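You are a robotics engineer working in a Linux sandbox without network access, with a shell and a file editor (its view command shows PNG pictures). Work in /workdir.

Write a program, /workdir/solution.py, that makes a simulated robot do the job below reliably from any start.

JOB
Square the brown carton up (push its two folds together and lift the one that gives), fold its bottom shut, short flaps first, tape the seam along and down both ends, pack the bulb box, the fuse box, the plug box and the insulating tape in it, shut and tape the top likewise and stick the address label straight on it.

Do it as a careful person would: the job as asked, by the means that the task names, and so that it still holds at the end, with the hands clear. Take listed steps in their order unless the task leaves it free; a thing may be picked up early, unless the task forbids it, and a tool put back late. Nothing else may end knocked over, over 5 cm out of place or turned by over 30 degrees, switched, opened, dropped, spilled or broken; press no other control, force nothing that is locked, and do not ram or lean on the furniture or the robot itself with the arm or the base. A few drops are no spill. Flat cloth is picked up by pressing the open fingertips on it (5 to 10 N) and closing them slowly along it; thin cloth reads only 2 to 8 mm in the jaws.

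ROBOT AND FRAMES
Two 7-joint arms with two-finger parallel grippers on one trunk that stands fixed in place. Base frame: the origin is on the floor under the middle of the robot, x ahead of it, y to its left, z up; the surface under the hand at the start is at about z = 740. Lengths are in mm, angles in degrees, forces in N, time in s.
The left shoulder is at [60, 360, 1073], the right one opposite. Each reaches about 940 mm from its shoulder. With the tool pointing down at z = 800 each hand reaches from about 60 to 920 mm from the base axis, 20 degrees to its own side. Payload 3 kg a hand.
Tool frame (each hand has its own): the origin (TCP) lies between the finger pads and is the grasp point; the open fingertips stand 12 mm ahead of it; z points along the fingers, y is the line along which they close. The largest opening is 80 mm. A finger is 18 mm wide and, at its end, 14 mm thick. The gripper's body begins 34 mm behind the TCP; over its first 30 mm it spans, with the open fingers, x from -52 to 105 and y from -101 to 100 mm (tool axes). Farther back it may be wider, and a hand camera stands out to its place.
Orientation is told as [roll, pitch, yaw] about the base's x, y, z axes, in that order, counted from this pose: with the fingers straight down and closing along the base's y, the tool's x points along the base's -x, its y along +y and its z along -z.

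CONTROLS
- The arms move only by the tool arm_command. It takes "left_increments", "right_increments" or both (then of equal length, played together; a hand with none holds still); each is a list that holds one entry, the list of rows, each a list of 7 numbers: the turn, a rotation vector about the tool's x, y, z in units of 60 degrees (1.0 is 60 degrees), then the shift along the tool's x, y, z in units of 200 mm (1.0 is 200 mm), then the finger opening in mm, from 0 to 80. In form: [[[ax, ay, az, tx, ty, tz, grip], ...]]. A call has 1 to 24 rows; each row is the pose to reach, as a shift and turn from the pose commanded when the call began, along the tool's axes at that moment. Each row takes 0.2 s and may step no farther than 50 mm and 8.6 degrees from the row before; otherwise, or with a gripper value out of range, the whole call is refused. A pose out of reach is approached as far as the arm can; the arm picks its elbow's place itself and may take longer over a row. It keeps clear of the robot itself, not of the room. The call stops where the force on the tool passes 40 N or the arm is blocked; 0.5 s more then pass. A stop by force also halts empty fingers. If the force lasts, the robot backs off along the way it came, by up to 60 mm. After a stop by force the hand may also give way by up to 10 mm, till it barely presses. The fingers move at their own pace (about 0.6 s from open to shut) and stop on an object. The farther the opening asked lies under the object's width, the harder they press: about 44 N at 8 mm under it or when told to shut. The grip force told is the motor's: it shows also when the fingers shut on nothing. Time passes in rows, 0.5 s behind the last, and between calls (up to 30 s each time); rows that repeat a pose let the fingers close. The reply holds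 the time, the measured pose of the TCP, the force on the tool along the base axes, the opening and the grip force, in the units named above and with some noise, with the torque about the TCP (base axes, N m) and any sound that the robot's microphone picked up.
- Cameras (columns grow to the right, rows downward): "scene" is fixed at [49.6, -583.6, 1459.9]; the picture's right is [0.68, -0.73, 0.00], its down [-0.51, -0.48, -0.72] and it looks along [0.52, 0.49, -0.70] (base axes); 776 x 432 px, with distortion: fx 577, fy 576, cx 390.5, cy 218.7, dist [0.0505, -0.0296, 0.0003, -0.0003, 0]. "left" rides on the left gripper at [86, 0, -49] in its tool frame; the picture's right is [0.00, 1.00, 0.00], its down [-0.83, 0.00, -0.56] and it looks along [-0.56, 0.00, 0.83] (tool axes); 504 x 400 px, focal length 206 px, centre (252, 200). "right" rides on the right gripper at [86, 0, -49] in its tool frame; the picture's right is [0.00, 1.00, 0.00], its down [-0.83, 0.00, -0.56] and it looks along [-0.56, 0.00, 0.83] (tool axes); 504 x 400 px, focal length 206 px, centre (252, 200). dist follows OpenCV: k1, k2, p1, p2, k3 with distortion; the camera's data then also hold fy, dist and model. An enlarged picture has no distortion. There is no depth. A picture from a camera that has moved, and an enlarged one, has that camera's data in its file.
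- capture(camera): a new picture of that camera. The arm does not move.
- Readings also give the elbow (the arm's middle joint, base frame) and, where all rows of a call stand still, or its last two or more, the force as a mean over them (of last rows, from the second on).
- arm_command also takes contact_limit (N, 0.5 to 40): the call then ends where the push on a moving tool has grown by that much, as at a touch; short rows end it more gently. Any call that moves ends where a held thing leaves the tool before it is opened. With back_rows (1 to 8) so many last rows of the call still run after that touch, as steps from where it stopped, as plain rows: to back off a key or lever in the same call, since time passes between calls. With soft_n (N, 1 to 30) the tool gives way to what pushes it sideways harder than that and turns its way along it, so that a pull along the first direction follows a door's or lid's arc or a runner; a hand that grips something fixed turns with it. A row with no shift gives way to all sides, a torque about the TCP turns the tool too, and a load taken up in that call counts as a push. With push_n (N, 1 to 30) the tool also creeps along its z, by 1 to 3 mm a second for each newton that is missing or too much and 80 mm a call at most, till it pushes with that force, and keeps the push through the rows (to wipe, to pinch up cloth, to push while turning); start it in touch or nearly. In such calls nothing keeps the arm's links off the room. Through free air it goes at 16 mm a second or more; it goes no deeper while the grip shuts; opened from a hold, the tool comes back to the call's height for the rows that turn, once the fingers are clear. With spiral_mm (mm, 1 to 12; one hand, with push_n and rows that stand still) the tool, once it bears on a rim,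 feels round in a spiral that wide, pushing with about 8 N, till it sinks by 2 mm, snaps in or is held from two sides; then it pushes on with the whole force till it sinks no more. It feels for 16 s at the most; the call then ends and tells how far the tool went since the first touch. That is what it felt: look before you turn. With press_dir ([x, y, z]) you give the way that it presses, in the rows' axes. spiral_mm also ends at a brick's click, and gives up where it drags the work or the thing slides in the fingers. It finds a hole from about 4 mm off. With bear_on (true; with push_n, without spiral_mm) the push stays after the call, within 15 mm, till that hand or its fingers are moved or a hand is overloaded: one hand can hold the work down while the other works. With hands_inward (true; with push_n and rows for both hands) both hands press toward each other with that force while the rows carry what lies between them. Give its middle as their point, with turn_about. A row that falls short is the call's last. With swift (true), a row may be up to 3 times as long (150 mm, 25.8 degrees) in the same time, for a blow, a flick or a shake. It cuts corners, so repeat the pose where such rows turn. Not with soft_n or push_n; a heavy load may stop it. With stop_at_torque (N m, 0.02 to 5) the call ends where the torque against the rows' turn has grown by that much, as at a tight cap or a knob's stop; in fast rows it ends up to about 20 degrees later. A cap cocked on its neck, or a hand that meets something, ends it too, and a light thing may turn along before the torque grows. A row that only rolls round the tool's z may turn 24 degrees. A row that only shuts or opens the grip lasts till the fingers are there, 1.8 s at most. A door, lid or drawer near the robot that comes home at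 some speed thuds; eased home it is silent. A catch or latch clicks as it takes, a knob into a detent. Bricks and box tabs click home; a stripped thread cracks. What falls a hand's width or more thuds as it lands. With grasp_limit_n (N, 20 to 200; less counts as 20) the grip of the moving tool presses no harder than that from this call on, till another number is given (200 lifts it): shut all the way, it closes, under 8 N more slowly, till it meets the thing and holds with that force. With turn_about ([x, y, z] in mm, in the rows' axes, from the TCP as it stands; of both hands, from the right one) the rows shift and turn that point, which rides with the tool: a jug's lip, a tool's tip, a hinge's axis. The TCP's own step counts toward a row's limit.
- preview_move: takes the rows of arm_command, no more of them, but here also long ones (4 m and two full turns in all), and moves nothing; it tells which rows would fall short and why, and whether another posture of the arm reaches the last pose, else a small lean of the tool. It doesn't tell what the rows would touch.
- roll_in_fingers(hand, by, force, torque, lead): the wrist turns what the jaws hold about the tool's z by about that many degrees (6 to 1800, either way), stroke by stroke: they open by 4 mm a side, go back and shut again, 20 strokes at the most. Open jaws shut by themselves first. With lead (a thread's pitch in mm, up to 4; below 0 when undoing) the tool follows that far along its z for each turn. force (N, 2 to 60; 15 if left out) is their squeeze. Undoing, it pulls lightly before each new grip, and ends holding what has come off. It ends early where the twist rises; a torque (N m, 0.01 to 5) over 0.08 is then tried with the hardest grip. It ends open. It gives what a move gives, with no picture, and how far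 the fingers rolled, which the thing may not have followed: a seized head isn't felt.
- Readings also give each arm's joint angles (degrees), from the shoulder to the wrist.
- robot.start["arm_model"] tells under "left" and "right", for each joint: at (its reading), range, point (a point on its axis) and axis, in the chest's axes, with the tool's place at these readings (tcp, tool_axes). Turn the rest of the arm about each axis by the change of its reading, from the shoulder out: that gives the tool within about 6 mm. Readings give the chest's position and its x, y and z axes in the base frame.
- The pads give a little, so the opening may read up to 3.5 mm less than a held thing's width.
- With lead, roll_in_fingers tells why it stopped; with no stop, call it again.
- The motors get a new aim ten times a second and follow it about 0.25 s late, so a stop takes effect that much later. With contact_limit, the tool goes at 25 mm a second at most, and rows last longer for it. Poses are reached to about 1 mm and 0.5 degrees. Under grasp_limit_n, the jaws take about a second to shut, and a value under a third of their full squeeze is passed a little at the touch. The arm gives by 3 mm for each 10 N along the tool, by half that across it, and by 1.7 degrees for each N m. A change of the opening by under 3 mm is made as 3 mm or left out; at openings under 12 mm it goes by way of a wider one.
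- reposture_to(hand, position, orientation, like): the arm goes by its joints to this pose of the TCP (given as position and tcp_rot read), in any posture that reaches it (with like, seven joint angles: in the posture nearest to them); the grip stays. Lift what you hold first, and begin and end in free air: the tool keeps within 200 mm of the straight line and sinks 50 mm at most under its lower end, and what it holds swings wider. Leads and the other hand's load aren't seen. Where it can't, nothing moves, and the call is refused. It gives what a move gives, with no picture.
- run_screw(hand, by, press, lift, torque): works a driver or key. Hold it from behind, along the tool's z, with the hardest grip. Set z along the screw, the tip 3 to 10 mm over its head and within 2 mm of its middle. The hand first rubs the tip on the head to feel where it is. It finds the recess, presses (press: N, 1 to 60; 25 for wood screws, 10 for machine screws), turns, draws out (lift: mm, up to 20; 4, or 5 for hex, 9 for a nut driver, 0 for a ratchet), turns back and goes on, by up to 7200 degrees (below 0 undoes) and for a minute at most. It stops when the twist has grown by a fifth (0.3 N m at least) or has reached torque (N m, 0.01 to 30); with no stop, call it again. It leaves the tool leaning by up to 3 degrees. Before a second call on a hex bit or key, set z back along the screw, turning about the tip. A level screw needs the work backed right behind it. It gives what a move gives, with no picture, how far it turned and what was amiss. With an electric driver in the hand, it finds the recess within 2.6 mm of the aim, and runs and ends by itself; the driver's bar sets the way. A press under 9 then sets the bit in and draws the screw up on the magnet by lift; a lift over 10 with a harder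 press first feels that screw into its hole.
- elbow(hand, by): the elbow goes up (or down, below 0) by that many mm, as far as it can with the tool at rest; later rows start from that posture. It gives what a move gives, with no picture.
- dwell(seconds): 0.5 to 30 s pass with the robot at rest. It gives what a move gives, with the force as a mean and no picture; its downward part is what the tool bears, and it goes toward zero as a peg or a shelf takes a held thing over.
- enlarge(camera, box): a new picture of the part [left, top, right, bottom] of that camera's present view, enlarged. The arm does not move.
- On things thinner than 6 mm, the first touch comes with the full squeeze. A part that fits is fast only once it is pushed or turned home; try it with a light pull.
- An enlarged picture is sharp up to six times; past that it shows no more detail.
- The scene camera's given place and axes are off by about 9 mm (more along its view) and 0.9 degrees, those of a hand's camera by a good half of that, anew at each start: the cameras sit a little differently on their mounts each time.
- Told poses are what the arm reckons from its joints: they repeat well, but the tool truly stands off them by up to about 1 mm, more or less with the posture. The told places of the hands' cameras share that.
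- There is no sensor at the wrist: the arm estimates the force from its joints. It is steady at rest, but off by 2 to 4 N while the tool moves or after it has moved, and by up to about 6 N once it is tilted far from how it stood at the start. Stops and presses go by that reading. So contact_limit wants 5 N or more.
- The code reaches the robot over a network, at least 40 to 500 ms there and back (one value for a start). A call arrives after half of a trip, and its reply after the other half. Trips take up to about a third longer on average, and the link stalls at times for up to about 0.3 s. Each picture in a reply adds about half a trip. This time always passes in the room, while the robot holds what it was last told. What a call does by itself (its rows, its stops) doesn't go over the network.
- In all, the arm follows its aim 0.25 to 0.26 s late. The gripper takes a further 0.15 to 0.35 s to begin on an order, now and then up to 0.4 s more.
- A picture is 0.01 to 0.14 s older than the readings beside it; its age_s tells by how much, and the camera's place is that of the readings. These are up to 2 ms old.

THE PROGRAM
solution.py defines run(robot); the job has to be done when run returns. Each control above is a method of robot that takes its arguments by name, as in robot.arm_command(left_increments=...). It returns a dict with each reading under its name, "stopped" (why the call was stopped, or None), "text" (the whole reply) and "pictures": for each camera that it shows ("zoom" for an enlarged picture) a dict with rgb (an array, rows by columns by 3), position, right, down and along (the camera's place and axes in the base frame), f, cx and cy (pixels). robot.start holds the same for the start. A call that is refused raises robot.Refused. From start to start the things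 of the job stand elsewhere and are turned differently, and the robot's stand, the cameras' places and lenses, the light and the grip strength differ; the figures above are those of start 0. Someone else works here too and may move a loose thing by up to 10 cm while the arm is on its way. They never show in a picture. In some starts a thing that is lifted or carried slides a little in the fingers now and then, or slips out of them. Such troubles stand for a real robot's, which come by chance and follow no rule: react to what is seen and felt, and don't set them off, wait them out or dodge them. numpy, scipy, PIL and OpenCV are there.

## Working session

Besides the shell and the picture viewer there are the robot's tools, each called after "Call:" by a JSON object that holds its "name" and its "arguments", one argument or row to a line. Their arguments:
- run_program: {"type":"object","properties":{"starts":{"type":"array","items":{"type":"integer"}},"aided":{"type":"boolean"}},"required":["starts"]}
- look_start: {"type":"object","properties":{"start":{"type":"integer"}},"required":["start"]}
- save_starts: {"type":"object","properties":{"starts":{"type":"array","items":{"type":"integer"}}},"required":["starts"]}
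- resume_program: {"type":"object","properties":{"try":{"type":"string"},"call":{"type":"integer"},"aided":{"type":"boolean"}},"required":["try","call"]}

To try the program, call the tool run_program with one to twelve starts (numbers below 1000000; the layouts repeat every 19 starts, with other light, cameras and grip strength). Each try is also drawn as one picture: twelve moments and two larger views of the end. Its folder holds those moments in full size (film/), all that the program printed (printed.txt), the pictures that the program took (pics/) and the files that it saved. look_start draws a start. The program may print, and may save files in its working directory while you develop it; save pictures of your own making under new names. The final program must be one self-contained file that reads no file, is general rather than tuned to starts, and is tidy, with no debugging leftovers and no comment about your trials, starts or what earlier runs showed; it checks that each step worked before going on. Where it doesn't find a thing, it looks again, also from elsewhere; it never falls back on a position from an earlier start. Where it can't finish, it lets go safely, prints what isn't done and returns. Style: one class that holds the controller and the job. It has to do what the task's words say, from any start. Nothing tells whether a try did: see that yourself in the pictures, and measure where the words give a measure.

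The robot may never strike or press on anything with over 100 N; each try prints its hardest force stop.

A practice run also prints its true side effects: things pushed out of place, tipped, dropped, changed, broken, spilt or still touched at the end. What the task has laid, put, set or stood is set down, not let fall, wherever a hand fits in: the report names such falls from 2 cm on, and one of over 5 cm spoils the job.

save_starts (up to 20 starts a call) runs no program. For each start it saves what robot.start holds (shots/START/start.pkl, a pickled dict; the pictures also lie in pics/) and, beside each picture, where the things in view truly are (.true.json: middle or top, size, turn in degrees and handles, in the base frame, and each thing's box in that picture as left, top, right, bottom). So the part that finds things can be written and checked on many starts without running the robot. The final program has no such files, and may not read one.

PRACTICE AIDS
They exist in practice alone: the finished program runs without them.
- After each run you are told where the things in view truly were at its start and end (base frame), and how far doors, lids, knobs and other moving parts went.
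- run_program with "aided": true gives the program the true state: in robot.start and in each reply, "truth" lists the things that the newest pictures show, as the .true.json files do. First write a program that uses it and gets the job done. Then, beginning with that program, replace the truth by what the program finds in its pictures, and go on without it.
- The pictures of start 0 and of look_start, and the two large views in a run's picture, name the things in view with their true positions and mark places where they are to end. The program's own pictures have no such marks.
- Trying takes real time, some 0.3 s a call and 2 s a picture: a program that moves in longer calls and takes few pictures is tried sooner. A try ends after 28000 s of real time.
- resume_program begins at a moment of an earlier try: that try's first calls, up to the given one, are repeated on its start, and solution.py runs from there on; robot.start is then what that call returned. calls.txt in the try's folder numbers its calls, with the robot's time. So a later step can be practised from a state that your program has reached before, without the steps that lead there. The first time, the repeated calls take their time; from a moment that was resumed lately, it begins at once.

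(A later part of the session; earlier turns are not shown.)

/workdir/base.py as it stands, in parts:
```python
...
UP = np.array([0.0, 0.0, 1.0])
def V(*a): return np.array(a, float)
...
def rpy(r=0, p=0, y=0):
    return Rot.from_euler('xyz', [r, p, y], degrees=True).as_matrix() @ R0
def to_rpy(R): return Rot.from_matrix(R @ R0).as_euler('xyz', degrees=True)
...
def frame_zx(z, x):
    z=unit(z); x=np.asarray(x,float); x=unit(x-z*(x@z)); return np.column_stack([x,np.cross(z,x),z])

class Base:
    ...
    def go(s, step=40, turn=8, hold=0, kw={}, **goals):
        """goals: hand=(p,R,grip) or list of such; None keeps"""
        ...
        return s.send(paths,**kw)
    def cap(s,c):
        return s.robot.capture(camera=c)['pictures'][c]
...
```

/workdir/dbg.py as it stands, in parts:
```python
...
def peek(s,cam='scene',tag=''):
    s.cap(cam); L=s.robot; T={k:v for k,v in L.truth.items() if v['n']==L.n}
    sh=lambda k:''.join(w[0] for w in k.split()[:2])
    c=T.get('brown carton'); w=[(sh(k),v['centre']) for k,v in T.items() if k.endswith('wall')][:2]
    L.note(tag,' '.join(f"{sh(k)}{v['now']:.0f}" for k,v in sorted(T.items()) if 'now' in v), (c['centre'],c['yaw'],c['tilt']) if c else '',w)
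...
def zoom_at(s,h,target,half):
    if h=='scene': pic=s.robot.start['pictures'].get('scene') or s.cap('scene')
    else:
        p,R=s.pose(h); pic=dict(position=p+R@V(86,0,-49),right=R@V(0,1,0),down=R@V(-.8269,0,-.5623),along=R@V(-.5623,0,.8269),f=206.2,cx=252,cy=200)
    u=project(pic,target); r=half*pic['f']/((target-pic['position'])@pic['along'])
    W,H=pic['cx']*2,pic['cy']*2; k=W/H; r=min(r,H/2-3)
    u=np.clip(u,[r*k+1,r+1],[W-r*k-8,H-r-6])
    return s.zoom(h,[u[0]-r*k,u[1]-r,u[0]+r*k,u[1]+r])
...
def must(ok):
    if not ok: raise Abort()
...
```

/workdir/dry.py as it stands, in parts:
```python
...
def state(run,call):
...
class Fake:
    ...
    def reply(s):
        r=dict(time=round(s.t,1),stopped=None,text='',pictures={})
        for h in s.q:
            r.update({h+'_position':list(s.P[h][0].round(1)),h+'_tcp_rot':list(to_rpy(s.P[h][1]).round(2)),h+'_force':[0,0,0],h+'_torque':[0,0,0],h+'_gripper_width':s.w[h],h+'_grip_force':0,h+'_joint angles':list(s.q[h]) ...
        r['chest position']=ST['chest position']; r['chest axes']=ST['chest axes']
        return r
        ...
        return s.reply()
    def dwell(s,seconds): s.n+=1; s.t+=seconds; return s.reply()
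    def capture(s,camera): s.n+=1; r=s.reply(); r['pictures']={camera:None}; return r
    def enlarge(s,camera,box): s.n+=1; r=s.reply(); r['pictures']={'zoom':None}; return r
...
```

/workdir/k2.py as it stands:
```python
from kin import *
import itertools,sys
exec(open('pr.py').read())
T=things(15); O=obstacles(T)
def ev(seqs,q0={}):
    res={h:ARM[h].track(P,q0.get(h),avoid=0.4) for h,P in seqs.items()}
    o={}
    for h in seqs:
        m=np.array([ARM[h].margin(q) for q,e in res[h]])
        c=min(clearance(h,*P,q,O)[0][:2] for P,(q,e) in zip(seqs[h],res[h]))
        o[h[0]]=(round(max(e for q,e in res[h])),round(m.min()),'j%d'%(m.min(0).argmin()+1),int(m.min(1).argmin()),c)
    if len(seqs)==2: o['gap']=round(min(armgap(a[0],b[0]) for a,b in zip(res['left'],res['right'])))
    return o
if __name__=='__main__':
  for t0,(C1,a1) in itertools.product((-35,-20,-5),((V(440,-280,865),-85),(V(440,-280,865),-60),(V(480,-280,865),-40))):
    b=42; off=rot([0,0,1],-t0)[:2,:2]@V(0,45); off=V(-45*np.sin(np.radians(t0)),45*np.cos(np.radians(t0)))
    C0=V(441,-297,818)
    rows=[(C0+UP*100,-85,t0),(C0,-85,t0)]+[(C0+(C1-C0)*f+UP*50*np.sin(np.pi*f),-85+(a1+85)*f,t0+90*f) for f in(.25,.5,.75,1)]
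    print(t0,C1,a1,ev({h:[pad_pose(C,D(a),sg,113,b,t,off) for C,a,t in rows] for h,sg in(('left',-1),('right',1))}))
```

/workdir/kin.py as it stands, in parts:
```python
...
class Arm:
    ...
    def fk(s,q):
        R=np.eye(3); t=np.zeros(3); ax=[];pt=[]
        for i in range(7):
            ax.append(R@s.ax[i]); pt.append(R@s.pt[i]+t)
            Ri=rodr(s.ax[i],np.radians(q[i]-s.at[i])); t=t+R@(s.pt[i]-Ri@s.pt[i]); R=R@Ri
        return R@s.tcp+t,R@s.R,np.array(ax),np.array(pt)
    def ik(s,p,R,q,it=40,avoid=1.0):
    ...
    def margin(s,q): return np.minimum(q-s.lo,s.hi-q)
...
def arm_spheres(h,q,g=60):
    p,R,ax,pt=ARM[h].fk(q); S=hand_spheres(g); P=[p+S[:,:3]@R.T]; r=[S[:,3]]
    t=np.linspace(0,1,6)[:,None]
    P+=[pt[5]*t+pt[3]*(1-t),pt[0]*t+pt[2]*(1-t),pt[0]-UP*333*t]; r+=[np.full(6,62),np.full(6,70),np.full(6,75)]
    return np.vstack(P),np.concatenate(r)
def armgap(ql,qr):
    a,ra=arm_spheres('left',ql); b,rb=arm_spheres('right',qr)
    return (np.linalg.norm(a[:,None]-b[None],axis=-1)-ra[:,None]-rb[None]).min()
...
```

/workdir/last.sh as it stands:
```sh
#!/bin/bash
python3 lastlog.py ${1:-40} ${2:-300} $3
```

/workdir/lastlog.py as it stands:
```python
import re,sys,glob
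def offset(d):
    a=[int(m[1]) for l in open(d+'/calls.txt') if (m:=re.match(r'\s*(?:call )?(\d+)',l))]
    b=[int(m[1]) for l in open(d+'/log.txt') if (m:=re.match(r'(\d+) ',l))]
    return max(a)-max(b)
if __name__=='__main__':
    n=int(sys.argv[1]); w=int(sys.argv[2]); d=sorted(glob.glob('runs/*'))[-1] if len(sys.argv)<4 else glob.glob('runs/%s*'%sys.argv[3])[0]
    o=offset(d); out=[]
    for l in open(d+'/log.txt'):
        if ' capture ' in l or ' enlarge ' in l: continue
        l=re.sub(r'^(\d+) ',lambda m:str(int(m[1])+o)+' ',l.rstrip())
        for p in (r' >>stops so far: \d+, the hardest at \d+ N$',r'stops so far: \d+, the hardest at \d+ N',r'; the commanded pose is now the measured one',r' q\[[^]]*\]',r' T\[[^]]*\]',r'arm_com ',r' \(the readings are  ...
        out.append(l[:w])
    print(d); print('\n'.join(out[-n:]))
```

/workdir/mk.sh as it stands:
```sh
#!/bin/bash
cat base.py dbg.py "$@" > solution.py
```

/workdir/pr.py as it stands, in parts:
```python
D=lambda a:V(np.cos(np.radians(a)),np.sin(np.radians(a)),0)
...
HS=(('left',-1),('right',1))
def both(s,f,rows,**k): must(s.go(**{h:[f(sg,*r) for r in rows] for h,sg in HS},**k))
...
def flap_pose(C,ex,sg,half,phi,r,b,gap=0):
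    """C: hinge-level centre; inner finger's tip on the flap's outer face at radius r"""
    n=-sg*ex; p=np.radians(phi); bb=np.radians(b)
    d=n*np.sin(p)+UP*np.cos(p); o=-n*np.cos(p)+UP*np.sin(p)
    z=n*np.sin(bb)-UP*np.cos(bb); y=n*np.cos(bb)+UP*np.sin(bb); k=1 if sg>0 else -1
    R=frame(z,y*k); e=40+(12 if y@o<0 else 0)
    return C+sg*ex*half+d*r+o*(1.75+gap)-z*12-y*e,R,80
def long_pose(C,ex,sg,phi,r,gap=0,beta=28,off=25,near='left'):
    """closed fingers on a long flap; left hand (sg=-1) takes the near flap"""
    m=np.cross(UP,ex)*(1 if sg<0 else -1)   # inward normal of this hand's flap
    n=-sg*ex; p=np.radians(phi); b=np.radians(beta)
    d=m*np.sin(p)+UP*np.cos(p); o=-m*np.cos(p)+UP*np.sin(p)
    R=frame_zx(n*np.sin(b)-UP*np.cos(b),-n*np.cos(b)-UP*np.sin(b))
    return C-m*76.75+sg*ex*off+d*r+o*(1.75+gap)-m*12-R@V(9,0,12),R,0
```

```bash
cd /workdir
cat > e3.py <<'E'
def main(s,L):
    a=-75.5; s.grip={'left':80,'right':80}
    C=V(414.5,-289,912); f=lambda sg,phi,r,b,gap=0:flap_pose(C,D(a),sg,111.75,phi,r,b,gap)
    both(s,f,[(p,48-max(0,p-90)*.15,15) for p in range(70,151,10)],step=12); peek(s,'scene','150')
    L.dwell(seconds=15)
    both(s,f,[(p,45,15) for p in range(140,64,-15)],step=12); peek(s,'scene','back')
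    both(s,f,[(50,50,20),(10,150,30,0)],step=25)
    C=V(414.5,-289,916); g=lambda sg,phi,r,gap=0:long_pose(C,D(a),sg,phi,r,gap)
    must(s.go(**{h:(g(sg,0,160,15)[0]+D(a)*sg*90,g(sg,0,160,15)[1],0) for h,sg in HS}))
    both(s,g,[(0,160,15),(0,58,12)],step=25)
    both(s,g,[(p,58) for p in range(0,31,10)],step=6); peek(s,'scene','30')
    both(s,g,[(p,55) for p in range(40,61,10)],step=6); peek(s,'scene','60')
    both(s,g,[(p,45) for p in range(70,91,10)],step=6,hold=2); peek(s,'scene','90')
    L.dwell(seconds=15)
    both(s,g,[(p,50) for p in range(80,29,-10)],step=8); peek(s,'scene','back')
E
./mk.sh pr.py e3.py; python3 dry.py 032 73 | cut -c1-330
```

```text
dry ok 17 calls 51 s
```

Call:
{"name": "resume_program", "arguments": {
  "try": "runs/032_start15",
  "call": 73,
  "aided": true
}}

```text
start 15: the program ran to its end; ended at 328 s after 17 calls; force stops 0; side effects: none; picture: runs/033_start15/film.png
truly, at the start (base frame, mm): brown carton middle [427.0, -180.0, 742.0], turned -83.0 degrees; bulb box middle [330.0, 7.0, 760.0], turned -36.0 degrees; brown carton inside top [383.0, -186.0, 818.0], turned -83.0 degrees; fuse box middle [395.0, 105.0, 752.0], turned -99.0 degrees; plug box middle [560.0, 116.0, 760.0], turned -168.0 degrees; insulating tape middle [430.0, 17.0, 749.0], turned 88.0 degrees; address label middle [575.0, -6.0, 815.0], turned -111.0 degrees; label feeder middle [599.0, -15.0, 777.0], turned -111.0 degrees; brown carton back top flap middle [533.0, -319.0, 751.0], turned to 0.0 degrees (shut 90.0, open 0.0); brown carton back wall middle [445.0, -329.0, 751.0], turned to 178.0 degrees (shut 90.0, open 0.0); box file middle [813.0, 65.0, 890.0], turned -88.0 degrees; brown carton right top flap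 middle [533.0, -354.0, 744.0], turned to -0.0 degrees (shut 90.0, open 0.0); brown carton right wall middle [449.0, -364.0, 744.0], turned to 2.0 degrees (shut 90.0, open 0.0); brown carton back bottom flap middle [356.0, -340.0, 751.0], turned to 0.0 degrees (shut 90.0, open 0.0); brown carton right bottom flap middle [364.0, -374.0, 744.0], turned to -0.0 degrees (shut 90.0, open 0.0); brown carton front top flap middle [515.0, -170.0, 742.0], turned to 0.0 degrees (shut 90.0, open 0.0)
truly, at the end (base frame, mm): brown carton middle [339.0, -305.0, 866.0], turned -80.0 degrees; brown carton inside top [414.0, -292.0, 911.0], turned -80.0 degrees; plug box middle [560.0, 116.0, 760.0], turned -168.0 degrees; insulating tape middle [430.0, 17.0, 749.0], turned 88.0 degrees; address label middle [575.0, -6.0, 815.0], turned -111.0 degrees; brown carton front bottom flap middle [368.0, -300.0, 941.0], turned to 50.7 degrees (shut 90.0, open 0.0); brown carton back bottom flap middle [459.0, -278.0, 941.0], turned to 52.2 degrees (shut 90.0, open 0.0); brown carton left bottom flap middle [403.0, -216.0, 913.0], turned to 90.1 degrees (shut 90.0, open 0.0); brown carton right bottom flap middle [425.0, -362.0, 912.0], turned to 91.2 degrees (shut 90.0, open 0.0); brown carton back wall middle [489.0, -273.0, 866.0], turned to 87.8 degrees (shut 90.0, open 0.0); brown carton left wall middle [395.0, -179.0, 866.0], turned to 92.2 degrees (shut 90.0, open 0.0); brown carton right wall middle [433.0, -399.0, 866.0], turned to 92.2 degrees (shut 90.0, open 0.0); brown carton back top flap middle [489.0, -273.0, 778.0], turned to 0.8 degrees (shut 90.0, open 0.0); brown carton front top flap middle [340.0, -305.0, 778.0], turned to 1.4 degrees (shut 90.0, open 0.0); brown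 carton right top flap middle [433.0, -398.0, 782.0], turned to 1.4 degrees (shut 90.0, open 0.0); brown carton left top flap middle [395.0, -178.0, 782.0], turned to -1.3 degrees (shut 90.0, open 0.0)
truly, parts that move: brown carton back top flap turns from 90 (shut) to 0 (open) degrees: 0 at the start, 0 to 1.4 on the way, 0.8 at the end; brown carton back wall turns from 90 (shut) to 0 (open) degrees: 178 at the start, 87.6 to 178 on the way, 87.8 at the end; brown carton right top flap turns from 90 (shut) to 0 (open) degrees: -0 at the start, -0 to 1.4 on the way, 1.4 at the end; brown carton right wall turns from 90 (shut) to 0 (open) degrees: 2 at the start, 2 to 92.4 on the way, 92.2 at the end; brown carton back bottom flap turns from 90 (shut) to 0 (open) degrees: 0 at the start, 0 to 88.6 on the way, 52.2 at the end; brown carton right bottom flap turns from 90 (shut) to 0 (open) degrees: -0 at the start, -0 to 150.2 on the way, 91.2 at the end; brown carton front top flap turns from 90 (shut) to 0 (open) degrees: 0 at the start, 0 to 1.4 on the way, 1.4 at the end; brown carton left bottom flap turns from 90 (shut) to 0 (open) degrees: 66.6 at the start, 66.6 to 148.4 on the way, 90.1 at the end
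```

```bash
cd /workdir; ./last.sh 40 200
```

```text
runs/033_start15
74 t276.3   |l [381.1 -162.0 880.8] [-15.1 0.0 14.7] F[0.6 -3.8 1.5] w80.1 g1 |r [447.2 -416.0 880.2] [15.1 0.0 14.4] F[-3.1 4.5 1.6] w80.1 g0
# 150 bb0 bw91 fb0 ft1 lb148 lt-1 lw89 rb150 rt1 rw89 ([339.0, -308.0, 866.0], -75.0, 90) [('lw', [384.0, -181.0, 866.0]), ('rw', [443.0, -396.0, 866.0])]
76 dwell t292.2 {'seconds': 15}  |l [381.1 -161.8 880.7] [-15.0 0.0 14.7] F[0.8 -3.9 1.0] w80.1 g1 |r [447.4 -416.2 880.2] [15.0 0.0 14.4] F[-3.0 4.5 1.3] w80.1 g0
77 t294.2   |l [382.5 -168.0 930.9] [-15.0 0.1 14.7] F[0.6 0.7 -1.6] w79.8 g0 |r [445.9 -409.9 930.8] [15.1 0.0 14.4] F[0.1 -0.4 -0.6] w80.1 g0
# back bb0 bw91 fb0 ft1 lb90 lt-1 lw89 rb91 rt1 rw89 ([339.0, -308.0, 866.0], -75.0, 90) [('lw', [384.0, -181.0, 866.0]), ('rw', [443.0, -396.0, 866.0])]
79 t296.3   |l [379.7 -155.2 1045.5] [-30.0 0.0 14.6] F[1.5 0.4 -0.3] w79.8 g0 |r [448.9 -422.6 1044.2] [29.9 -0.1 14.3] F[-0.8 -0.2 -0.9] w80.1 g0
80 t299.3   |l [285.0 -207.3 1091.6] [-0.2 -28.1 -75.4] F[1.3 0.6 0.3] w0.0 g25 |r [545.6 -370.9 1090.8] [-0.1 -28.0 104.9] F[-1.9 -0.3 1.0] w0.0 g26
81 t301.9   |l [309.5 -293.4 989.9] [-0.3 -27.9 -75.2] F[0.9 1.2 -0.2] w0.0 g25 |r [519.4 -284.6 988.4] [0.0 -28.0 104.6] F[-2.1 -0.9 1.0] w0.0 g25
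82 t304.1   |l [347.5 -283.2 984.4] [-0.4 -28.0 -75.3] F[-6.2 0.0 3.8] w0.0 g24 |r [481.2 -294.8 983.8] [-0.3 -28.0 104.7] F[4.1 1.8 4.7] w0.0 g26
# 30 bb26 bt1 bw88 fb26 ft1 lb90 lt-1 lw92 rb91 rt1 rw92 ([339.0, -306.0, 866.0], -80.0, 90) [('lw', [395.0, -179.0, 866.0]), ('rw', [434.0, -399.0, 866.0])]
84 t306.1   |l [369.8 -278.6 964.8] [0.0 -28.3 -75.3] F[1.8 -1.3 9.2] w0.0 g25 |r [460.3 -299.1 962.8] [0.1 -28.1 104.5] F[-1.4 2.4 8.0] w0.0 g26
# 60 bb57 bt1 bw88 fb56 ft1 lb90 lt-1 lw92 rb91 rt1 rw92 ([340.0, -305.0, 866.0], -80.0, 90) [('lw', [395.0, -179.0, 866.0]), ('rw', [435.0, -399.0, 866.0])]
86 t308.8   |l [370.1 -277.9 936.7] [0.1 -28.2 -75.2] F[5.4 0.8 8.0] w0.0 g25 |r [461.5 -299.7 934.9] [0.2 -28.1 104.5] F[-4.4 -1.7 8.1] w0.0 g26
# 90 bb88 bw88 fb85 ft1 lb90 lt-1 lw92 rb91 rt1 rw92 ([339.0, -305.0, 866.0], -80.0, 90) [('lw', [395.0, -179.0, 866.0]), ('rw', [434.0, -399.0, 866.0])]
88 dwell t324.6 {'seconds': 15}  |l [370.0 -278.0 936.0] [0.0 -28.1 -75.1] F[5.2 0.9 7.0] w0.0 g25 |r [461.8 -299.6 934.6] [0.2 -28.0 104.5] F[-4.7 -2.3 7.4] w0.0 g25
89 t327.6   |l [345.3 -283.5 975.5] [-0.3 -27.9 -75.2] F[1.5 0.0 -0.6] w0.0 g24 |r [483.1 -293.3 975.2] [0.0 -28.0 104.6] F[-1.6 -0.1 -0.3] w0.0 g26
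# back bb52 bt1 bw88 fb51 ft1 lb90 lt-1 lw92 rb91 rt1 rw92 ([339.0, -305.0, 866.0], -80.0, 90) [('lw', [395.0, -179.0, 866.0]), ('rw', [433.0, -399.0, 866.0])]
```

```bash
cd /workdir
cat > tp.py <<'E'
def gun_pose(Pr,T,th,g=0):
    t=np.radians(th); u=-UP*np.cos(t)+T*np.sin(t); v=-T*np.cos(t)-UP*np.sin(t)
    return Pr-194.2*u+36.5*v,np.column_stack([-u,v,np.cross(-u,v)]),0
def lean_pose(P,az,beta,grip):
    """fingertips' low edge at P, hand leaning toward az, camera on the low side"""
    n=-D(az); b=np.radians(beta); R=frame_zx(n*np.sin(b)-UP*np.cos(b),-n*np.cos(b)-UP*np.sin(b))
    return P-R@V(9,0,12),R,grip
def pinch_yaw(s,h,C0,a0,side,C1,da,ztop,yaw0):
    """side: +1 pinch the flap on the ey side"""
    def P(k,dz,g):
        a=a0+da*k; C=C0+(C1-C0)*k; p=C+D(a+90)*side*76.75; p[2]=ztop-20+dz
        return p,rpy(0,0,yaw0+da*k),g
    must(s.go(**{h:[P(0,70,40)]})); must(s.go(step=20,**{h:P(0,0,40)})); must(s.go(hold=4,**{h:P(0,0,0)}))
    must(s.go(step=12,turn=4,**{h:[P(k,2,0) for k in np.arange(11)/10]+[P(1,0,0)]}))
    must(s.go(hold=3,**{h:P(1,0,40)})); must(s.go(step=25,**{h:P(1,70,40)}))
def fetch_gun(s,c,yaw):
    R=rpy(0,0,yaw); p=c-55*D(yaw)-18*D(yaw+90)
    must(s.go(right=[(V(*p[:2],1080),R,60),(p+UP*60,R)])); must(s.go(step=15,right=(p,R))); must(s.go(right=(p,R,0),hold=5))
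    must(s.go(step=25,right=(p+UP*330,R)))
E
cat > e3.py <<'E'
def main(s,L):
    C0=V(414,-289,0); C1=V(520,-255,0); a=25
    must(s.go(left=(V(450,60,1100),rpy(0,0,0))))
    pinch_yaw(s,'right',C0,-75,1,C1,a-180+75,991,105); peek(s,'scene','yawed')
    C=C1+UP*916; f=lambda sg,phi,r,b,gap=0:flap_pose(C,D(a-90),sg,76.75,phi,r,b,gap)
    both(s,f,[(0,150,30,25),(0,52,30,15)],step=30)
    both(s,f,[(p,52-p/9,30) for p in range(0,91,10)],step=8); peek(s,'scene','at 90')
    L.dwell(seconds=12)
    both(s,f,[(75,45,30),(60,48,30),(45,50,30,5),(20,150,30,20)],step=15); peek(s,'scene','back')
    T=-D(a); top=C1+UP*917.7
    must(s.go(left=(V(450,60,1100),rpy(0,0,0))))
    fetch_gun(s,V(517,-577,769),11)
    must(s.go(right=[(V(520,-480,1150),rpy(45,0,11)),gun_pose(top-T*150+UP*60,T,5)]))
    H=lambda dz:lean_pose(top+T*60+UP*dz,a+130,28,80)
    must(s.go(left=H(90))); must(s.go(step=8,left=H(-1.5),hold=2)); peek(s,'scene','held')
    must(s.go(step=15,right=gun_pose(top-T*140-UP*55,T,8)))
    for d in (0,4,8): must(s.go(step=3,right=gun_pose(top-T*(125.5-d)-UP*55,T,8),hold=2))
    peek(s,'scene','touch')
E
./mk.sh pr.py tp.py e3.py; python3 dry.py 033 79 all| cut -c1-330 | sed -e 's/q\[[^]]*\]//g'
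```

```text
1 gap 167 | l [ 450.   60. 1100.] [-0. -0. -0.] err 0 marg 44(j4) clear (211, 'box file') 
2 gap 164 | r [ 488. -269. 1041.] [  0.   0. 105.] err 0 marg 33(j4) clear (231, 'roll') 
3 gap 169 | r [ 488. -269.  971.] [  0.   0. 105.] err 0 marg 28(j4) clear (218, 'table') 
4 gap 173 | r [ 488. -269.  971.] [  0.   0. 105.] err 0 marg 28(j4) clear (218, 'table') 
5 gap 174 | r [ 552. -324.  973.] [-0.  0. 29.] err 0 marg 28(j4) clear (195, 'leaflet') 
6 gap 203 | r [ 552. -325.  971.] [-0.  0. 25.] err 0 marg 38(j4) clear (217, 'leaflet') 
7 gap 204 | r [ 552. -325.  971.] [-0.  0. 25.] err 0 marg 38(j4) clear (217, 'leaflet') 
8 gap 193 | r [ 552. -325. 1041.] [-0.  0. 25.] err 0 marg 39(j4) clear (228, 'leaflet') 
10 gap 146 | l [ 459. -124.  952.] [-30.  -0.  25.] err 0 marg 39(j6) clear (133, 'label feeder')  | r [ 581. -386.  952.] [30.  0. 25.] err 0 marg 45(j4) clear (139, 'roll') 
11 gap 7 | l [ 488. -187.  908.] [-30.  -0.  25.] err 0 marg 40(j6) clear (110, 'label feeder')  | r [ 552. -323.  908.] [30.  0. 25.] err 0 marg 48(j4) clear (122, 'roll') 
14 gap 5 | l [ 479. -167. 1049.] [-30.  -0.  25.] err 0 marg 41(j6) clear (118, 'label feeder')  | r [ 561. -343. 1049.] [30.  0. 25.] err 0 marg 48(j4) clear (130, 'roll') 
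16 gap 80 | l [ 450.   60. 1100.] [-0. -0. -0.] err 0 marg 48(j4) clear (200, 'box file') 
17 gap 266 | r [ 466. -605.  829.] [-0.  0. 11.] err 0 marg 32(j4) clear (37, 'handle') 
18 gap 319 | r [ 466. -605.  769.] [-0.  0. 11.] err 0 marg 34(j4) clear (9, 'roll') 
19 gap 318 | r [ 466. -605.  769.] [-0.  0. 11.] err 0 marg 37(j4) clear (-16, 'handle') 
20 gap 324 | r [ 466. -605. 1099.] [-0.  0. 11.] err 0 marg 32(j4) clear (-5, 'handle') 
21 gap 236 | r [ 704. -169. 1168.] [ -90.   85. -155.] err 0 marg 42(j6) clear (115, 'leaflet') 
22 gap -21 | l [ 468. -281. 1023.] [  0. -28. -25.] err 0 marg 49(j4) clear (210, 'box file') 
23 gap -19 | l [ 468. -281.  931.] [  0. -28. -25.] err 0 marg 54(j7) clear (178, 'table') 
25 gap -8 | r [ 704. -169. 1050.] [ -90.   82. -155.] err 0 marg 46(j2) clear (10, 'leaflet') 
26 gap -7 | r [ 691. -175. 1050.] [ -90.   82. -155.] err 0 marg 47(j2) clear (12, 'leaflet') 
27 gap 3 | r [ 687. -177. 1050.] [ -90.   82. -155.] err 0 marg 49(j2) clear (21, 'leaflet') 
28 gap 6 | r [ 684. -179. 1050.] [ -90.   82. -155.] err 0 marg 50(j2) clear (24, 'leaflet') 
dry ok 29 calls 68 s
```

```bash
cd /workdir; cat > k3.py <<'E'
from k2 import *
exec(open('tp.py').read())
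def stroke(top,a,sh=60,az=120,th0=5):
    T=-D(a)
    G=[gun_pose(top-T*150+UP*60,T,th0),gun_pose(top-T*120-UP*55,T,th0),gun_pose(top-T*90+UP*12,T,0),gun_pose(top+UP*12,T,-15),gun_pose(top+T*113+UP*12,T,-45),gun_pose(top+T*122-UP*55,T,-55),gun_pose(top+T*122-UP*55,T,-35)]
    H1=lean_pose(top+T*sh,a+az,28,80); H2=lean_pose(top+D(a+90)*58,a+90,35,80)
    return {'left':[H1]*3+[H2]*4,'right':G}
if __name__=='__main__':
  for z in (917.7,846):
   for c,a in itertools.product((V(500,-255,z),V(540,-200,z)),(0,12,25)):
    print(c,a,ev(stroke(c,a)))
E
python3 k3.py
```

```text
[ 500.  -255.   917.7] 0 {'l': (0, 49, 'j6', 0, (104, 'label feeder')), 'r': (48, 0, 'j4', 4, (81, 'leaflet')), 'gap': 96}
[ 500.  -255.   917.7] 12 {'l': (0, 42, 'j6', 3, (116, 'label feeder')), 'r': (0, 8, 'j4', 5, (70, 'leaflet')), 'gap': 96}
[ 500.  -255.   917.7] 25 {'l': (0, 38, 'j6', 3, (138, 'label feeder')), 'r': (0, 23, 'j4', 5, (50, 'leaflet')), 'gap': 82}
[ 540.  -200.   917.7] 0 {'l': (0, 46, 'j6', 0, (97, 'label feeder')), 'r': (43, 0, 'j4', 5, (48, 'leaflet')), 'gap': 96}
[ 540.  -200.   917.7] 12 {'l': (0, 43, 'j6', 3, (99, 'label feeder')), 'r': (0, 8, 'j4', 5, (37, 'leaflet')), 'gap': 96}
[ 540.  -200.   917.7] 25 {'l': (0, 37, 'j6', 3, (109, 'label feeder')), 'r': (0, 23, 'j4', 5, (18, 'leaflet')), 'gap': 96}
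[ 500. -255.  846.] 0 {'l': (0, 42, 'j6', 0, (41, 'label feeder')), 'r': (13, 0, 'j4', 4, (47, 'leaflet')), 'gap': 96}
[ 500. -255.  846.] 12 {'l': (0, 37, 'j6', 3, (62, 'label feeder')), 'r': (0, 10, 'j4', 5, (36, 'leaflet')), 'gap': 96}
[ 500. -255.  846.] 25 {'l': (0, 32, 'j6', 3, (95, 'label feeder')), 'r': (0, 24, 'j4', 5, (16, 'leaflet')), 'gap': 96}
[ 540. -200.  846.] 0 {'l': (0, 39, 'j6', 0, (25, 'label feeder')), 'r': (0, 1, 'j4', 5, (13, 'leaflet')), 'gap': 96}
[ 540. -200.  846.] 12 {'l': (0, 38, 'j6', 3, (30, 'label feeder')), 'r': (0, 12, 'j4', 5, (2, 'leaflet')), 'gap': 96}
[ 540. -200.  846.] 25 {'l': (0, 31, 'j6', 3, (50, 'label feeder')), 'r': (0, 25, 'j4', 5, (-17, 'leaflet')), 'gap': 96}
```

```bash
cd /workdir; cat > e3.py <<'E'
def main(s,L):
    C0=V(414,-289,0); C1=V(500,-245,0); a=18
    must(s.go(left=(V(450,60,1100),rpy(0,0,0))))
    pinch_yaw(s,'right',C0,-75,1,C1,a-180+75,991,105); peek(s,'scene','yawed')
    C=C1+UP*916; f=lambda sg,phi,r,b,gap=0:flap_pose(C,D(a-90),sg,76.75,phi,r,b,gap)
    both(s,f,[(0,150,42,25),(0,52,42,15)],step=30)
    both(s,f,[(p,52-p/9,42) for p in range(0,91,10)],step=8); peek(s,'scene','at 90')
    L.dwell(seconds=12)
    both(s,f,[(75,45,42),(60,48,42),(45,50,42,5),(20,150,42,20)],step=15); peek(s,'scene','back')
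    T=-D(a); top=C1+UP*917.7
    must(s.go(left=(V(450,60,1100),rpy(0,0,0))))
    fetch_gun(s,V(517,-577,769),11)
    must(s.go(right=[(V(520,-480,1150),rpy(45,0,11)),gun_pose(top-T*150+UP*60,T,5)]))
    H=lambda dz:lean_pose(top+T*50+UP*dz,a+126,28,80)
    must(s.go(left=H(90))); must(s.go(step=8,left=H(-1.5),hold=2)); peek(s,'scene','held')
    must(s.go(step=15,right=gun_pose(top-T*140-UP*55,T,5)))
    for d in (0,4,8): must(s.go(step=3,right=gun_pose(top-T*(125.5-d)-UP*55,T,5),hold=2))
    peek(s,'scene','touch'); s.cap('left')
    for z in (-40,-25,-10): must(s.go(step=3,right=gun_pose(top-T*(125.5-8)+UP*z,T,5),hold=2))
    s.cap('left')
E
./mk.sh pr.py tp.py e3.py; python3 dry.py 033 79 | cut -c1-330 | sed -e 's/q\[[^]]*\]//g'
```

```text
19 gap 317 | r [ 466. -605.  769.] [-0.  0. 11.] err 0 marg 37(j4) clear (-16, 'handle') 
20 gap 322 | r [ 466. -605. 1099.] [-0.  0. 11.] err 0 marg 32(j4) clear (-5, 'handle') 
dry ok 34 calls 75 s
```

Call:
{"name": "resume_program", "arguments": {
  "try": "runs/033_start15",
  "call": 79,
  "aided": true
}}

```text
start 15: the program ran to its end; ended at 359 s after 23 calls; force stops 0; side effects: tape gun is still touched; picture: runs/034_start15/film.png
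truly, at the start (base frame, mm): brown carton middle [427.0, -180.0, 742.0], turned -83.0 degrees; bulb box middle [330.0, 7.0, 760.0], turned -36.0 degrees; brown carton inside top [383.0, -186.0, 818.0], turned -83.0 degrees; fuse box middle [395.0, 105.0, 752.0], turned -99.0 degrees; plug box middle [560.0, 116.0, 760.0], turned -168.0 degrees; insulating tape middle [430.0, 17.0, 749.0], turned 88.0 degrees; address label middle [575.0, -6.0, 815.0], turned -111.0 degrees; label feeder middle [599.0, -15.0, 777.0], turned -111.0 degrees; brown carton back top flap middle [533.0, -319.0, 751.0], turned to 0.0 degrees (shut 90.0, open 0.0); brown carton back wall middle [445.0, -329.0, 751.0], turned to 178.0 degrees (shut 90.0, open 0.0); box file middle [813.0, 65.0, 890.0], turned -88.0 degrees; brown carton right top flap middle [533.0, -354.0, 744.0], turned to -0.0 degrees (shut 90.0, open 0.0); brown carton right wall middle [449.0, -364.0, 744.0], turned to 2.0 degrees (shut 90.0, open 0.0); brown carton back bottom flap middle [356.0, -340.0, 751.0], turned to 0.0 degrees (shut 90.0, open 0.0); brown carton right bottom flap middle [364.0, -374.0, 744.0], turned to -0.0 degrees (shut 90.0, open 0.0); brown carton front top flap middle [515.0, -170.0, 742.0], turned to 0.0 degrees (shut 90.0, open 0.0)
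truly, at the end (base frame, mm): brown carton middle [477.0, -173.0, 866.0], turned -162.0 degrees; bulb box middle [330.0, 7.0, 760.0], turned -36.0 degrees; brown carton inside top [501.0, -246.0, 911.0], turned -162.0 degrees; fuse box middle [395.0, 105.0, 752.0], turned -99.0 degrees; plug box middle [560.0, 116.0, 760.0], turned -168.0 degrees; insulating tape middle [430.0, 17.0, 749.0], turned 88.0 degrees; address label middle [575.0, -6.0, 815.0], turned -111.0 degrees; red tape gun middle [705.0, -177.0, 1112.0], turned -164.0 degrees; brown carton front bottom flap middle [487.0, -201.0, 941.0], turned to 50.9 degrees (shut 90.0, open 0.0); brown carton back bottom flap middle [513.0, -291.0, 941.0], turned to 51.8 degrees (shut 90.0, open 0.0); brown carton right bottom flap middle [430.0, -270.0, 912.0], turned to 91.2 degrees (shut 90.0, open 0.0); brown carton left bottom flap middle [569.0, -223.0, 913.0], turned to 90.0 degrees (shut 90.0, open 0.0); brown carton right wall middle [393.0, -281.0, 866.0], turned to 88.7 degrees (shut 90.0, open 0.0); brown carton back wall middle [522.0, -320.0, 866.0], turned to 91.3 degrees (shut 90.0, open 0.0); brown carton left wall middle [606.0, -211.0, 866.0], turned to 88.7 degrees (shut 90.0, open 0.0); brown carton front top flap middle [477.0, -173.0, 778.0], turned to 0.5 degrees (shut 90.0, open 0.0)
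truly, parts that move: brown carton back top flap turns from 90 (shut) to 0 (open) degrees: 0 at the start, 0 to 1 on the way, 0.9 at the end; brown carton back wall turns from 90 (shut) to 0 (open) degrees: 178 at the start, 90.7 to 178 on the way, 91.3 at the end; brown carton right top flap turns from 90 (shut) to 0 (open) degrees: -0 at the start, -0 to 1.4 on the way, 1.4 at the end; brown carton right wall turns from 90 (shut) to 0 (open) degrees: 2 at the start, 2 to 89.3 on the way, 88.7 at the end; brown carton back bottom flap turns from 90 (shut) to 0 (open) degrees: 0 at the start, -0.5 to 88.3 on the way, 51.8 at the end; brown carton right bottom flap turns from 90 (shut) to 0 (open) degrees: -0 at the start, -0 to 150.2 on the way, 91.2 at the end; brown carton front top flap turns from 90 (shut) to 0 (open) degrees: 0 at the start, 0 to 1 on the way, 0.5 at the end; brown carton left bottom flap turns from 90 (shut) to 0 (open) degrees: 82 at the start, 82 to 148.4 on the way, 90 at the end
```

```bash
cd /workdir; ./last.sh 40 200
```

```text
runs/034_start15
80 t298.1   |l [449.7 60.3 1099.4] [-0.1 0.2 0.0] F[-0.3 -0.3 -1.3] w79.8 g0
81 t301.1   |r [487.3 -268.5 1040.9] [0.3 -0.2 105.3] F[-0.7 -1.3 2.5] w40.0 g0
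82 t302.5   |r [487.7 -268.6 971.5] [0.2 -0.2 105.1] F[0.6 0.2 3.2] w40.0 g0
83 t304.6   |r [487.9 -268.5 971.4] [0.2 -0.2 105.1] F[0.9 0.1 3.1] w3.4 g33
84 t310.0   |r [526.8 -314.6 972.9] [0.0 -0.1 38.8] F[-1.3 -0.5 0.1] w3.4 g33
85 t312.2   |r [523.3 -317.5 971.3] [-0.1 -0.2 18.4] F[0.9 -1.1 1.5] w3.4 g32
86 t314.0   |r [523.4 -317.5 971.3] [0.3 0.2 18.5] F[0.7 -0.4 0.6] w40.3 g0
87 t315.3   |r [523.0 -317.2 1040.9] [0.2 0.2 18.4] F[0.4 -1.4 1.0] w40.3 g0
# yawed bb-0 bt1 bw91 fb0 lb90 lw89 rb91 rt1 rw89 ([476.0, -171.0, 866.0], -162.0, 90) [('rw', [393.0, -280.0, 866.0]), ('lw', [605.0, -209.0, 866.0])]
89 t318.3   |l [457.1 -111.5 941.9] [-41.9 0.0 17.9] F[1.5 1.4 0.9] w79.8 g0 |r [543.4 -377.8 941.6] [42.1 0.2 18.3] F[-0.9 -0.1 1.0] w80.1 g0
90 t322.3   |l [479.1 -176.8 904.2] [-42.6 0.2 18.3] F[4.1 -1.1 9.0] w80.1 g1 |r [521.6 -312.1 902.3] [42.6 0.0 18.4] F[-3.3 1.2 6.7] w80.1 g1
# at 90 bb88 bt1 bw91 fb85 ft0 lb90 lw89 rb91 rw89 ([478.0, -172.0, 866.0], -162.0, 90) [('rw', [394.0, -281.0, 866.0]), ('lw', [606.0, -211.0, 866.0])]
92 dwell t335.1 {'seconds': 12}  |l [478.9 -177.2 902.9] [-42.4 0.2 18.3] F[3.9 -0.1 7.8] w80.1 g0 |r [521.7 -312.2 901.9] [42.5 0.0 18.5] F[-2.8 1.1 5.4] w80.1 g0
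93 t338.2   |l [471.4 -156.3 1037.2] [-41.8 0.3 18.1] F[1.7 1.6 -0.2] w79.8 g0 |r [527.9 -332.6 1038.0] [42.0 0.2 18.3] F[-1.4 -0.1 0.3] w80.1 g0
# back bb52 bt1 bw91 fb51 ft0 lb90 lw89 rb91 rw89 ([477.0, -173.0, 866.0], -162.0, 90) [('rw', [393.0, -281.0, 866.0]), ('lw', [606.0, -211.0, 866.0])]
95 t340.2   |l [450.0 60.2 1099.1] [-0.3 0.1 -0.1] F[-0.1 0.0 -0.5] w79.8 g0
96 t343.8   |r [466.2 -605.0 829.2] [0.0 -0.1 11.2] F[0.3 -0.4 0.7] w60.1 g0
97 t345.3   |r [466.3 -604.8 768.8] [0.0 0.0 11.2] F[-0.4 -1.1 1.8] w60.1 g0
98 t348.1   |r [466.5 -604.9 768.4] [0.0 0.2 11.2] F[-1.5 0.4 7.5] w22.1 g33
99 t351.5   |r [467.2 -604.9 1098.9] [-0.1 0.6 11.2] F[-1.0 -1.2 -2.6] w22.1 g33
100 t356.0   |r [693.0 -181.3 1167.2] [-93.3 85.3 -165.2] F[-2.0 0.1 -4.6] w22.1 g33
101 t358.6   |l [454.1 -228.1 1030.1] [-0.9 -24.9 -31.8] F[0.3 1.1 -0.5] w79.8 g0 >>left hand out of reach, approached as far as the arm can: row 9 (row 9: the arm would meet the other arm; short by 3
# ABORT
#  bb52 bw91 fb51 ft0 lb90 lw89 rb91 rw89 ([477.0, -173.0, 866.0], -162.0, 90) [('rw', [393.0, -281.0, 866.0]), ('lw', [606.0, -211.0, 866.0])]
```

```bash
cd /workdir; cat > gapat.py <<'E'
import sys
from dry import *
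q,w=state(sys.argv[1],int(sys.argv[2])); print(q)
a,ra=arm_spheres('left',q['left']); b,rb=arm_spheres('right',q['right'])
d=np.linalg.norm(a[:,None]-b[None],axis=-1)-ra[:,None]-rb[None]; i,j=np.unravel_index(d.argmin(),d.shape); print(d.min().round(),i,j,a[i].round(),ra[i],b[j].round(),rb[j])
for h in q: print(h,ARM[h].fk(q[h])[3].round().astype(int).tolist())
E
python3 gapat.py 034 101; grep -h 'would meet' runs/034_start15/log.txt | cut -c150-500
```

```text
{'left': array([ 40.,  21.,  18., 104., -28.,  35.,  44.]), 'right': array([ 23.,  38., -39.,  82., 100., 124.,  68.])}
50.0 23 24 [ 377. -167. 1252.] 52.0 [ 306. -312. 1283.] 62.0
left [[60, 360, 1073], [60, 360, 1073], [147, 287, 1368], [186, 221, 1340], [372, -93, 1194], [372, -93, 1194], [427, -201, 1126]]
right [[60, -360, 1073], [60, -360, 1073], [239, -284, 1322], [306, -312, 1283], [681, -405, 1213], [681, -405, 1213], [724, -278, 1176]]
 of reach, approached as far as the arm can: row 9 (row 9: the arm would meet the other arm; short by 35.0 mm and 5.0 degrees) / stops so far: 3, the hardest at 48 N
```

View /workdir/runs/034_start15/film.png

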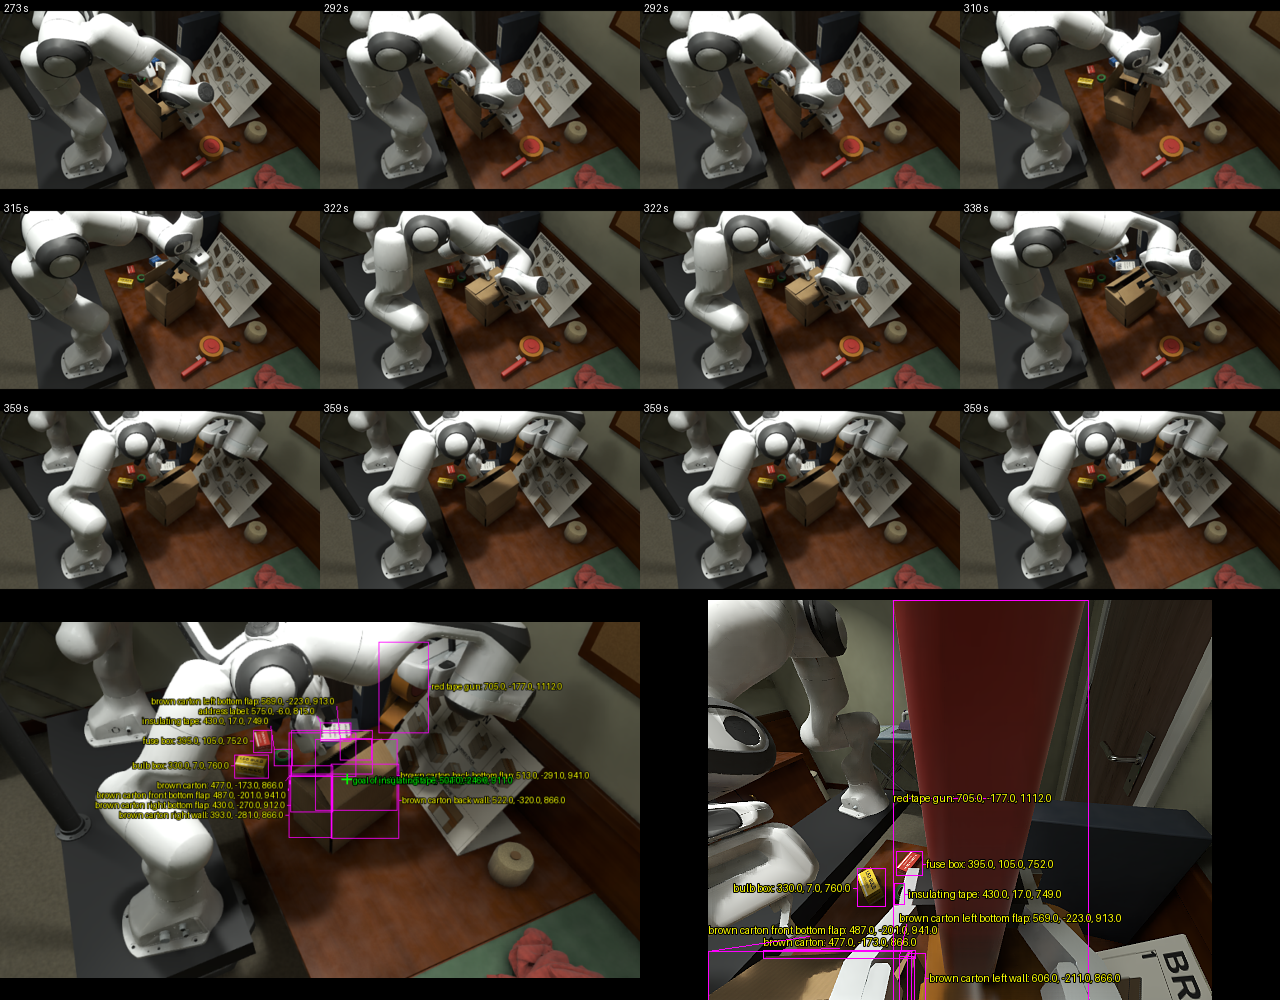

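```bash
cd /workdir
cat > k4.py <<'E'
from dry import *
exec(open('pr.py').read()); exec(open('tp.py').read())
def swivel(h,q,p,R,target,it=60):
    A=ARM[h]
    for k in range(it):
        P,Q,ax,pt=A.fk(q); J=np.vstack([np.cross(ax,P-pt).T/300,ax.T]); n=np.linalg.svd(J)[2][-1]
        de=np.cross(ax[:3],pt[3]-pt[:3]).T@n[:3]; st=np.clip(de@(target-pt[3])/(de@de+1e3),-.08,.08)
        q2,e=A.ik(p,R,q+np.degrees(st*n),it=4,avoid=0)
        if A.margin(q2).min()<12 or abs(st)<2e-3: break
        q=q2
    return q
q,w=state('034',100); p,R=ARM['right'].fk(q['right'])[:2]
for tgt in (V(330,-480,1250),V(330,-560,1150)):
    q2=swivel('right',q['right'],p,R,tgt); print(q2.round(),ARM['right'].fk(q2)[3][3].round(),armgap(q['left'],q2))
E
python3 k4.py
```

```text
[-44.  47.  59.  84.  50.  88.  76.] [ 297. -488. 1258.] 235.03875107522362
[-53.  77.  90.  87.  14.  73.  95.] [ 310. -556. 1147.] 235.03873465441774
```

```bash
cd /workdir; python3 - <<'E'
t=open('dry.py').read()
t=t.replace("    def dwell(s","""    def reposture_to(s,hand,position,orientation,like=None):
        s.n+=1; s.t+=3; p=V(*position); R=rpy(*orientation); s.q[hand],e=ARM[hand].ik(p,R,V(*like),avoid=0); s.P[hand]=(p,R); print(s.n,'reposture',e,s.q[hand].round()); return s.reply()
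    def dwell(s""")
open('dry.py','w').write(t)
t=open('base.py').read()
t=t.replace("    def cap(s,c):","""    def repost(s,h,like,p=None,R=None):
        p=s.cmd[h][0] if p is None else p; R=s.cmd[h][1] if R is None else R
        s.last=s.robot.reposture_to(hand=h,position=[float(x) for x in p],orientation=[float(x) for x in to_rpy(R)],like=[float(x) for x in like]); s.cmd[h]=(p,R)
    def cap(s,c):""")
open('base.py','w').write(t)
E
cat > e3.py <<'E'
def main(s,L):
    a=18; T=-D(a); top=V(499.5,-246.3,917.7); s.grip['right']=0
    s.repost('right',[-48,55,70,85,38,82,83],*gun_pose(top-T*150+UP*60,T,5)[:2])
    H=lambda dz:lean_pose(top+T*50+UP*dz,a+126,28,80)
    must(s.go(left=H(90))); must(s.go(step=8,left=H(-1.5),hold=2)); peek(s,'scene','held')
    must(s.go(step=15,right=gun_pose(top-T*140-UP*55,T,5)))
    for d in (0,4,8): must(s.go(step=3,right=gun_pose(top-T*(125.5-d)-UP*55,T,5),hold=2))
    peek(s,'scene','touch'); zoom_at(s,'scene',top-T*113,90)
    for z in (-40,-25,-10): must(s.go(step=3,right=gun_pose(top-T*(125.5-8)+UP*z,T,5),hold=2))
    zoom_at(s,'scene',top-T*113,90)
    must(s.go(step=3,right=[gun_pose(top-T*(113.5+r*np.cos(t))+UP*(r2*np.sin(t)),T,5) for t,r,r2 in((0,4,4),(.5,7,8),(1,9,9),(1.57,9,9))],hold=2))
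    must(s.go(step=4,right=gun_pose(top-T*70+UP*9,T,5),hold=2)); peek(s,'scene','on top'); zoom_at(s,'scene',top-T*113,90); s.cap('left')
E
./mk.sh pr.py tp.py e3.py; python3 dry.py 034 100 all| cut -c1-330
```

```text
1 reposture 0.00011451337361512006 [-49.  56.  71.  85.  39.  82.  82.]
2 gap 133 | l [ 454. -263. 1023.] [ -0. -28. -36.] err 0 marg 49(j4) clear (208, 'box file') q[ 43  26  18  99 -33  33  45]
3 gap 136 | l [ 454. -263.  931.] [ -0. -28. -36.] err 0 marg 58(j6) clear (178, 'table') q[ 46  34  12 100 -40  25  53]
5 gap 121 | r [ 683. -187. 1053.] [ -90.   85. -162.] err 0 marg 40(j7) clear (49, 'leaflet') q[-42  53  54  89  45  85  67]
6 gap 108 | r [ 670. -191. 1053.] [ -90.   85. -162.] err 0 marg 46(j2) clear (51, 'leaflet') q[-44  51  54  93  47  85  65]
7 gap 105 | r [ 666. -192. 1053.] [ -90.   85. -162.] err 0 marg 49(j2) clear (63, 'leaflet') q[-44  50  53  94  48  85  65]
8 gap 101 | r [ 662. -194. 1053.] [ -90.   85. -162.] err 0 marg 50(j2) clear (66, 'leaflet') q[-44  49  53  95  48  86  64]Traceback (most recent call last):
  File "/workdir/dry.py", line 48, in <module>
    G={}; exec(open('solution.py').read().replace("open('log.txt','w')","open('/tmp/drylog.txt','w')"),G); G['DRY']=True; G['run'](F); print('dry ok',F.n,'calls',round(F.t),'s')
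                                                                                                                          ~~~~~~~~^^^
  File "<string>", line 151, in run
  File "<string>", line 214, in main
  File "<string>", line 137, in zoom_at
  File "<string>", line 75, in project
TypeError: 'NoneType' object is not subscriptable
```

```bash
cd /workdir; sed -i "s/r\['pictures'\]={camera:None}/r['pictures']={camera:ST['pictures'][camera]}/" dry.py; python3 dry.py 034 100 | cut -c1-330
```

```text
1 reposture 0.00011451337361512006 [-49.  56.  71.  85.  39.  82.  82.]
dry ok 22 calls 28 s
```

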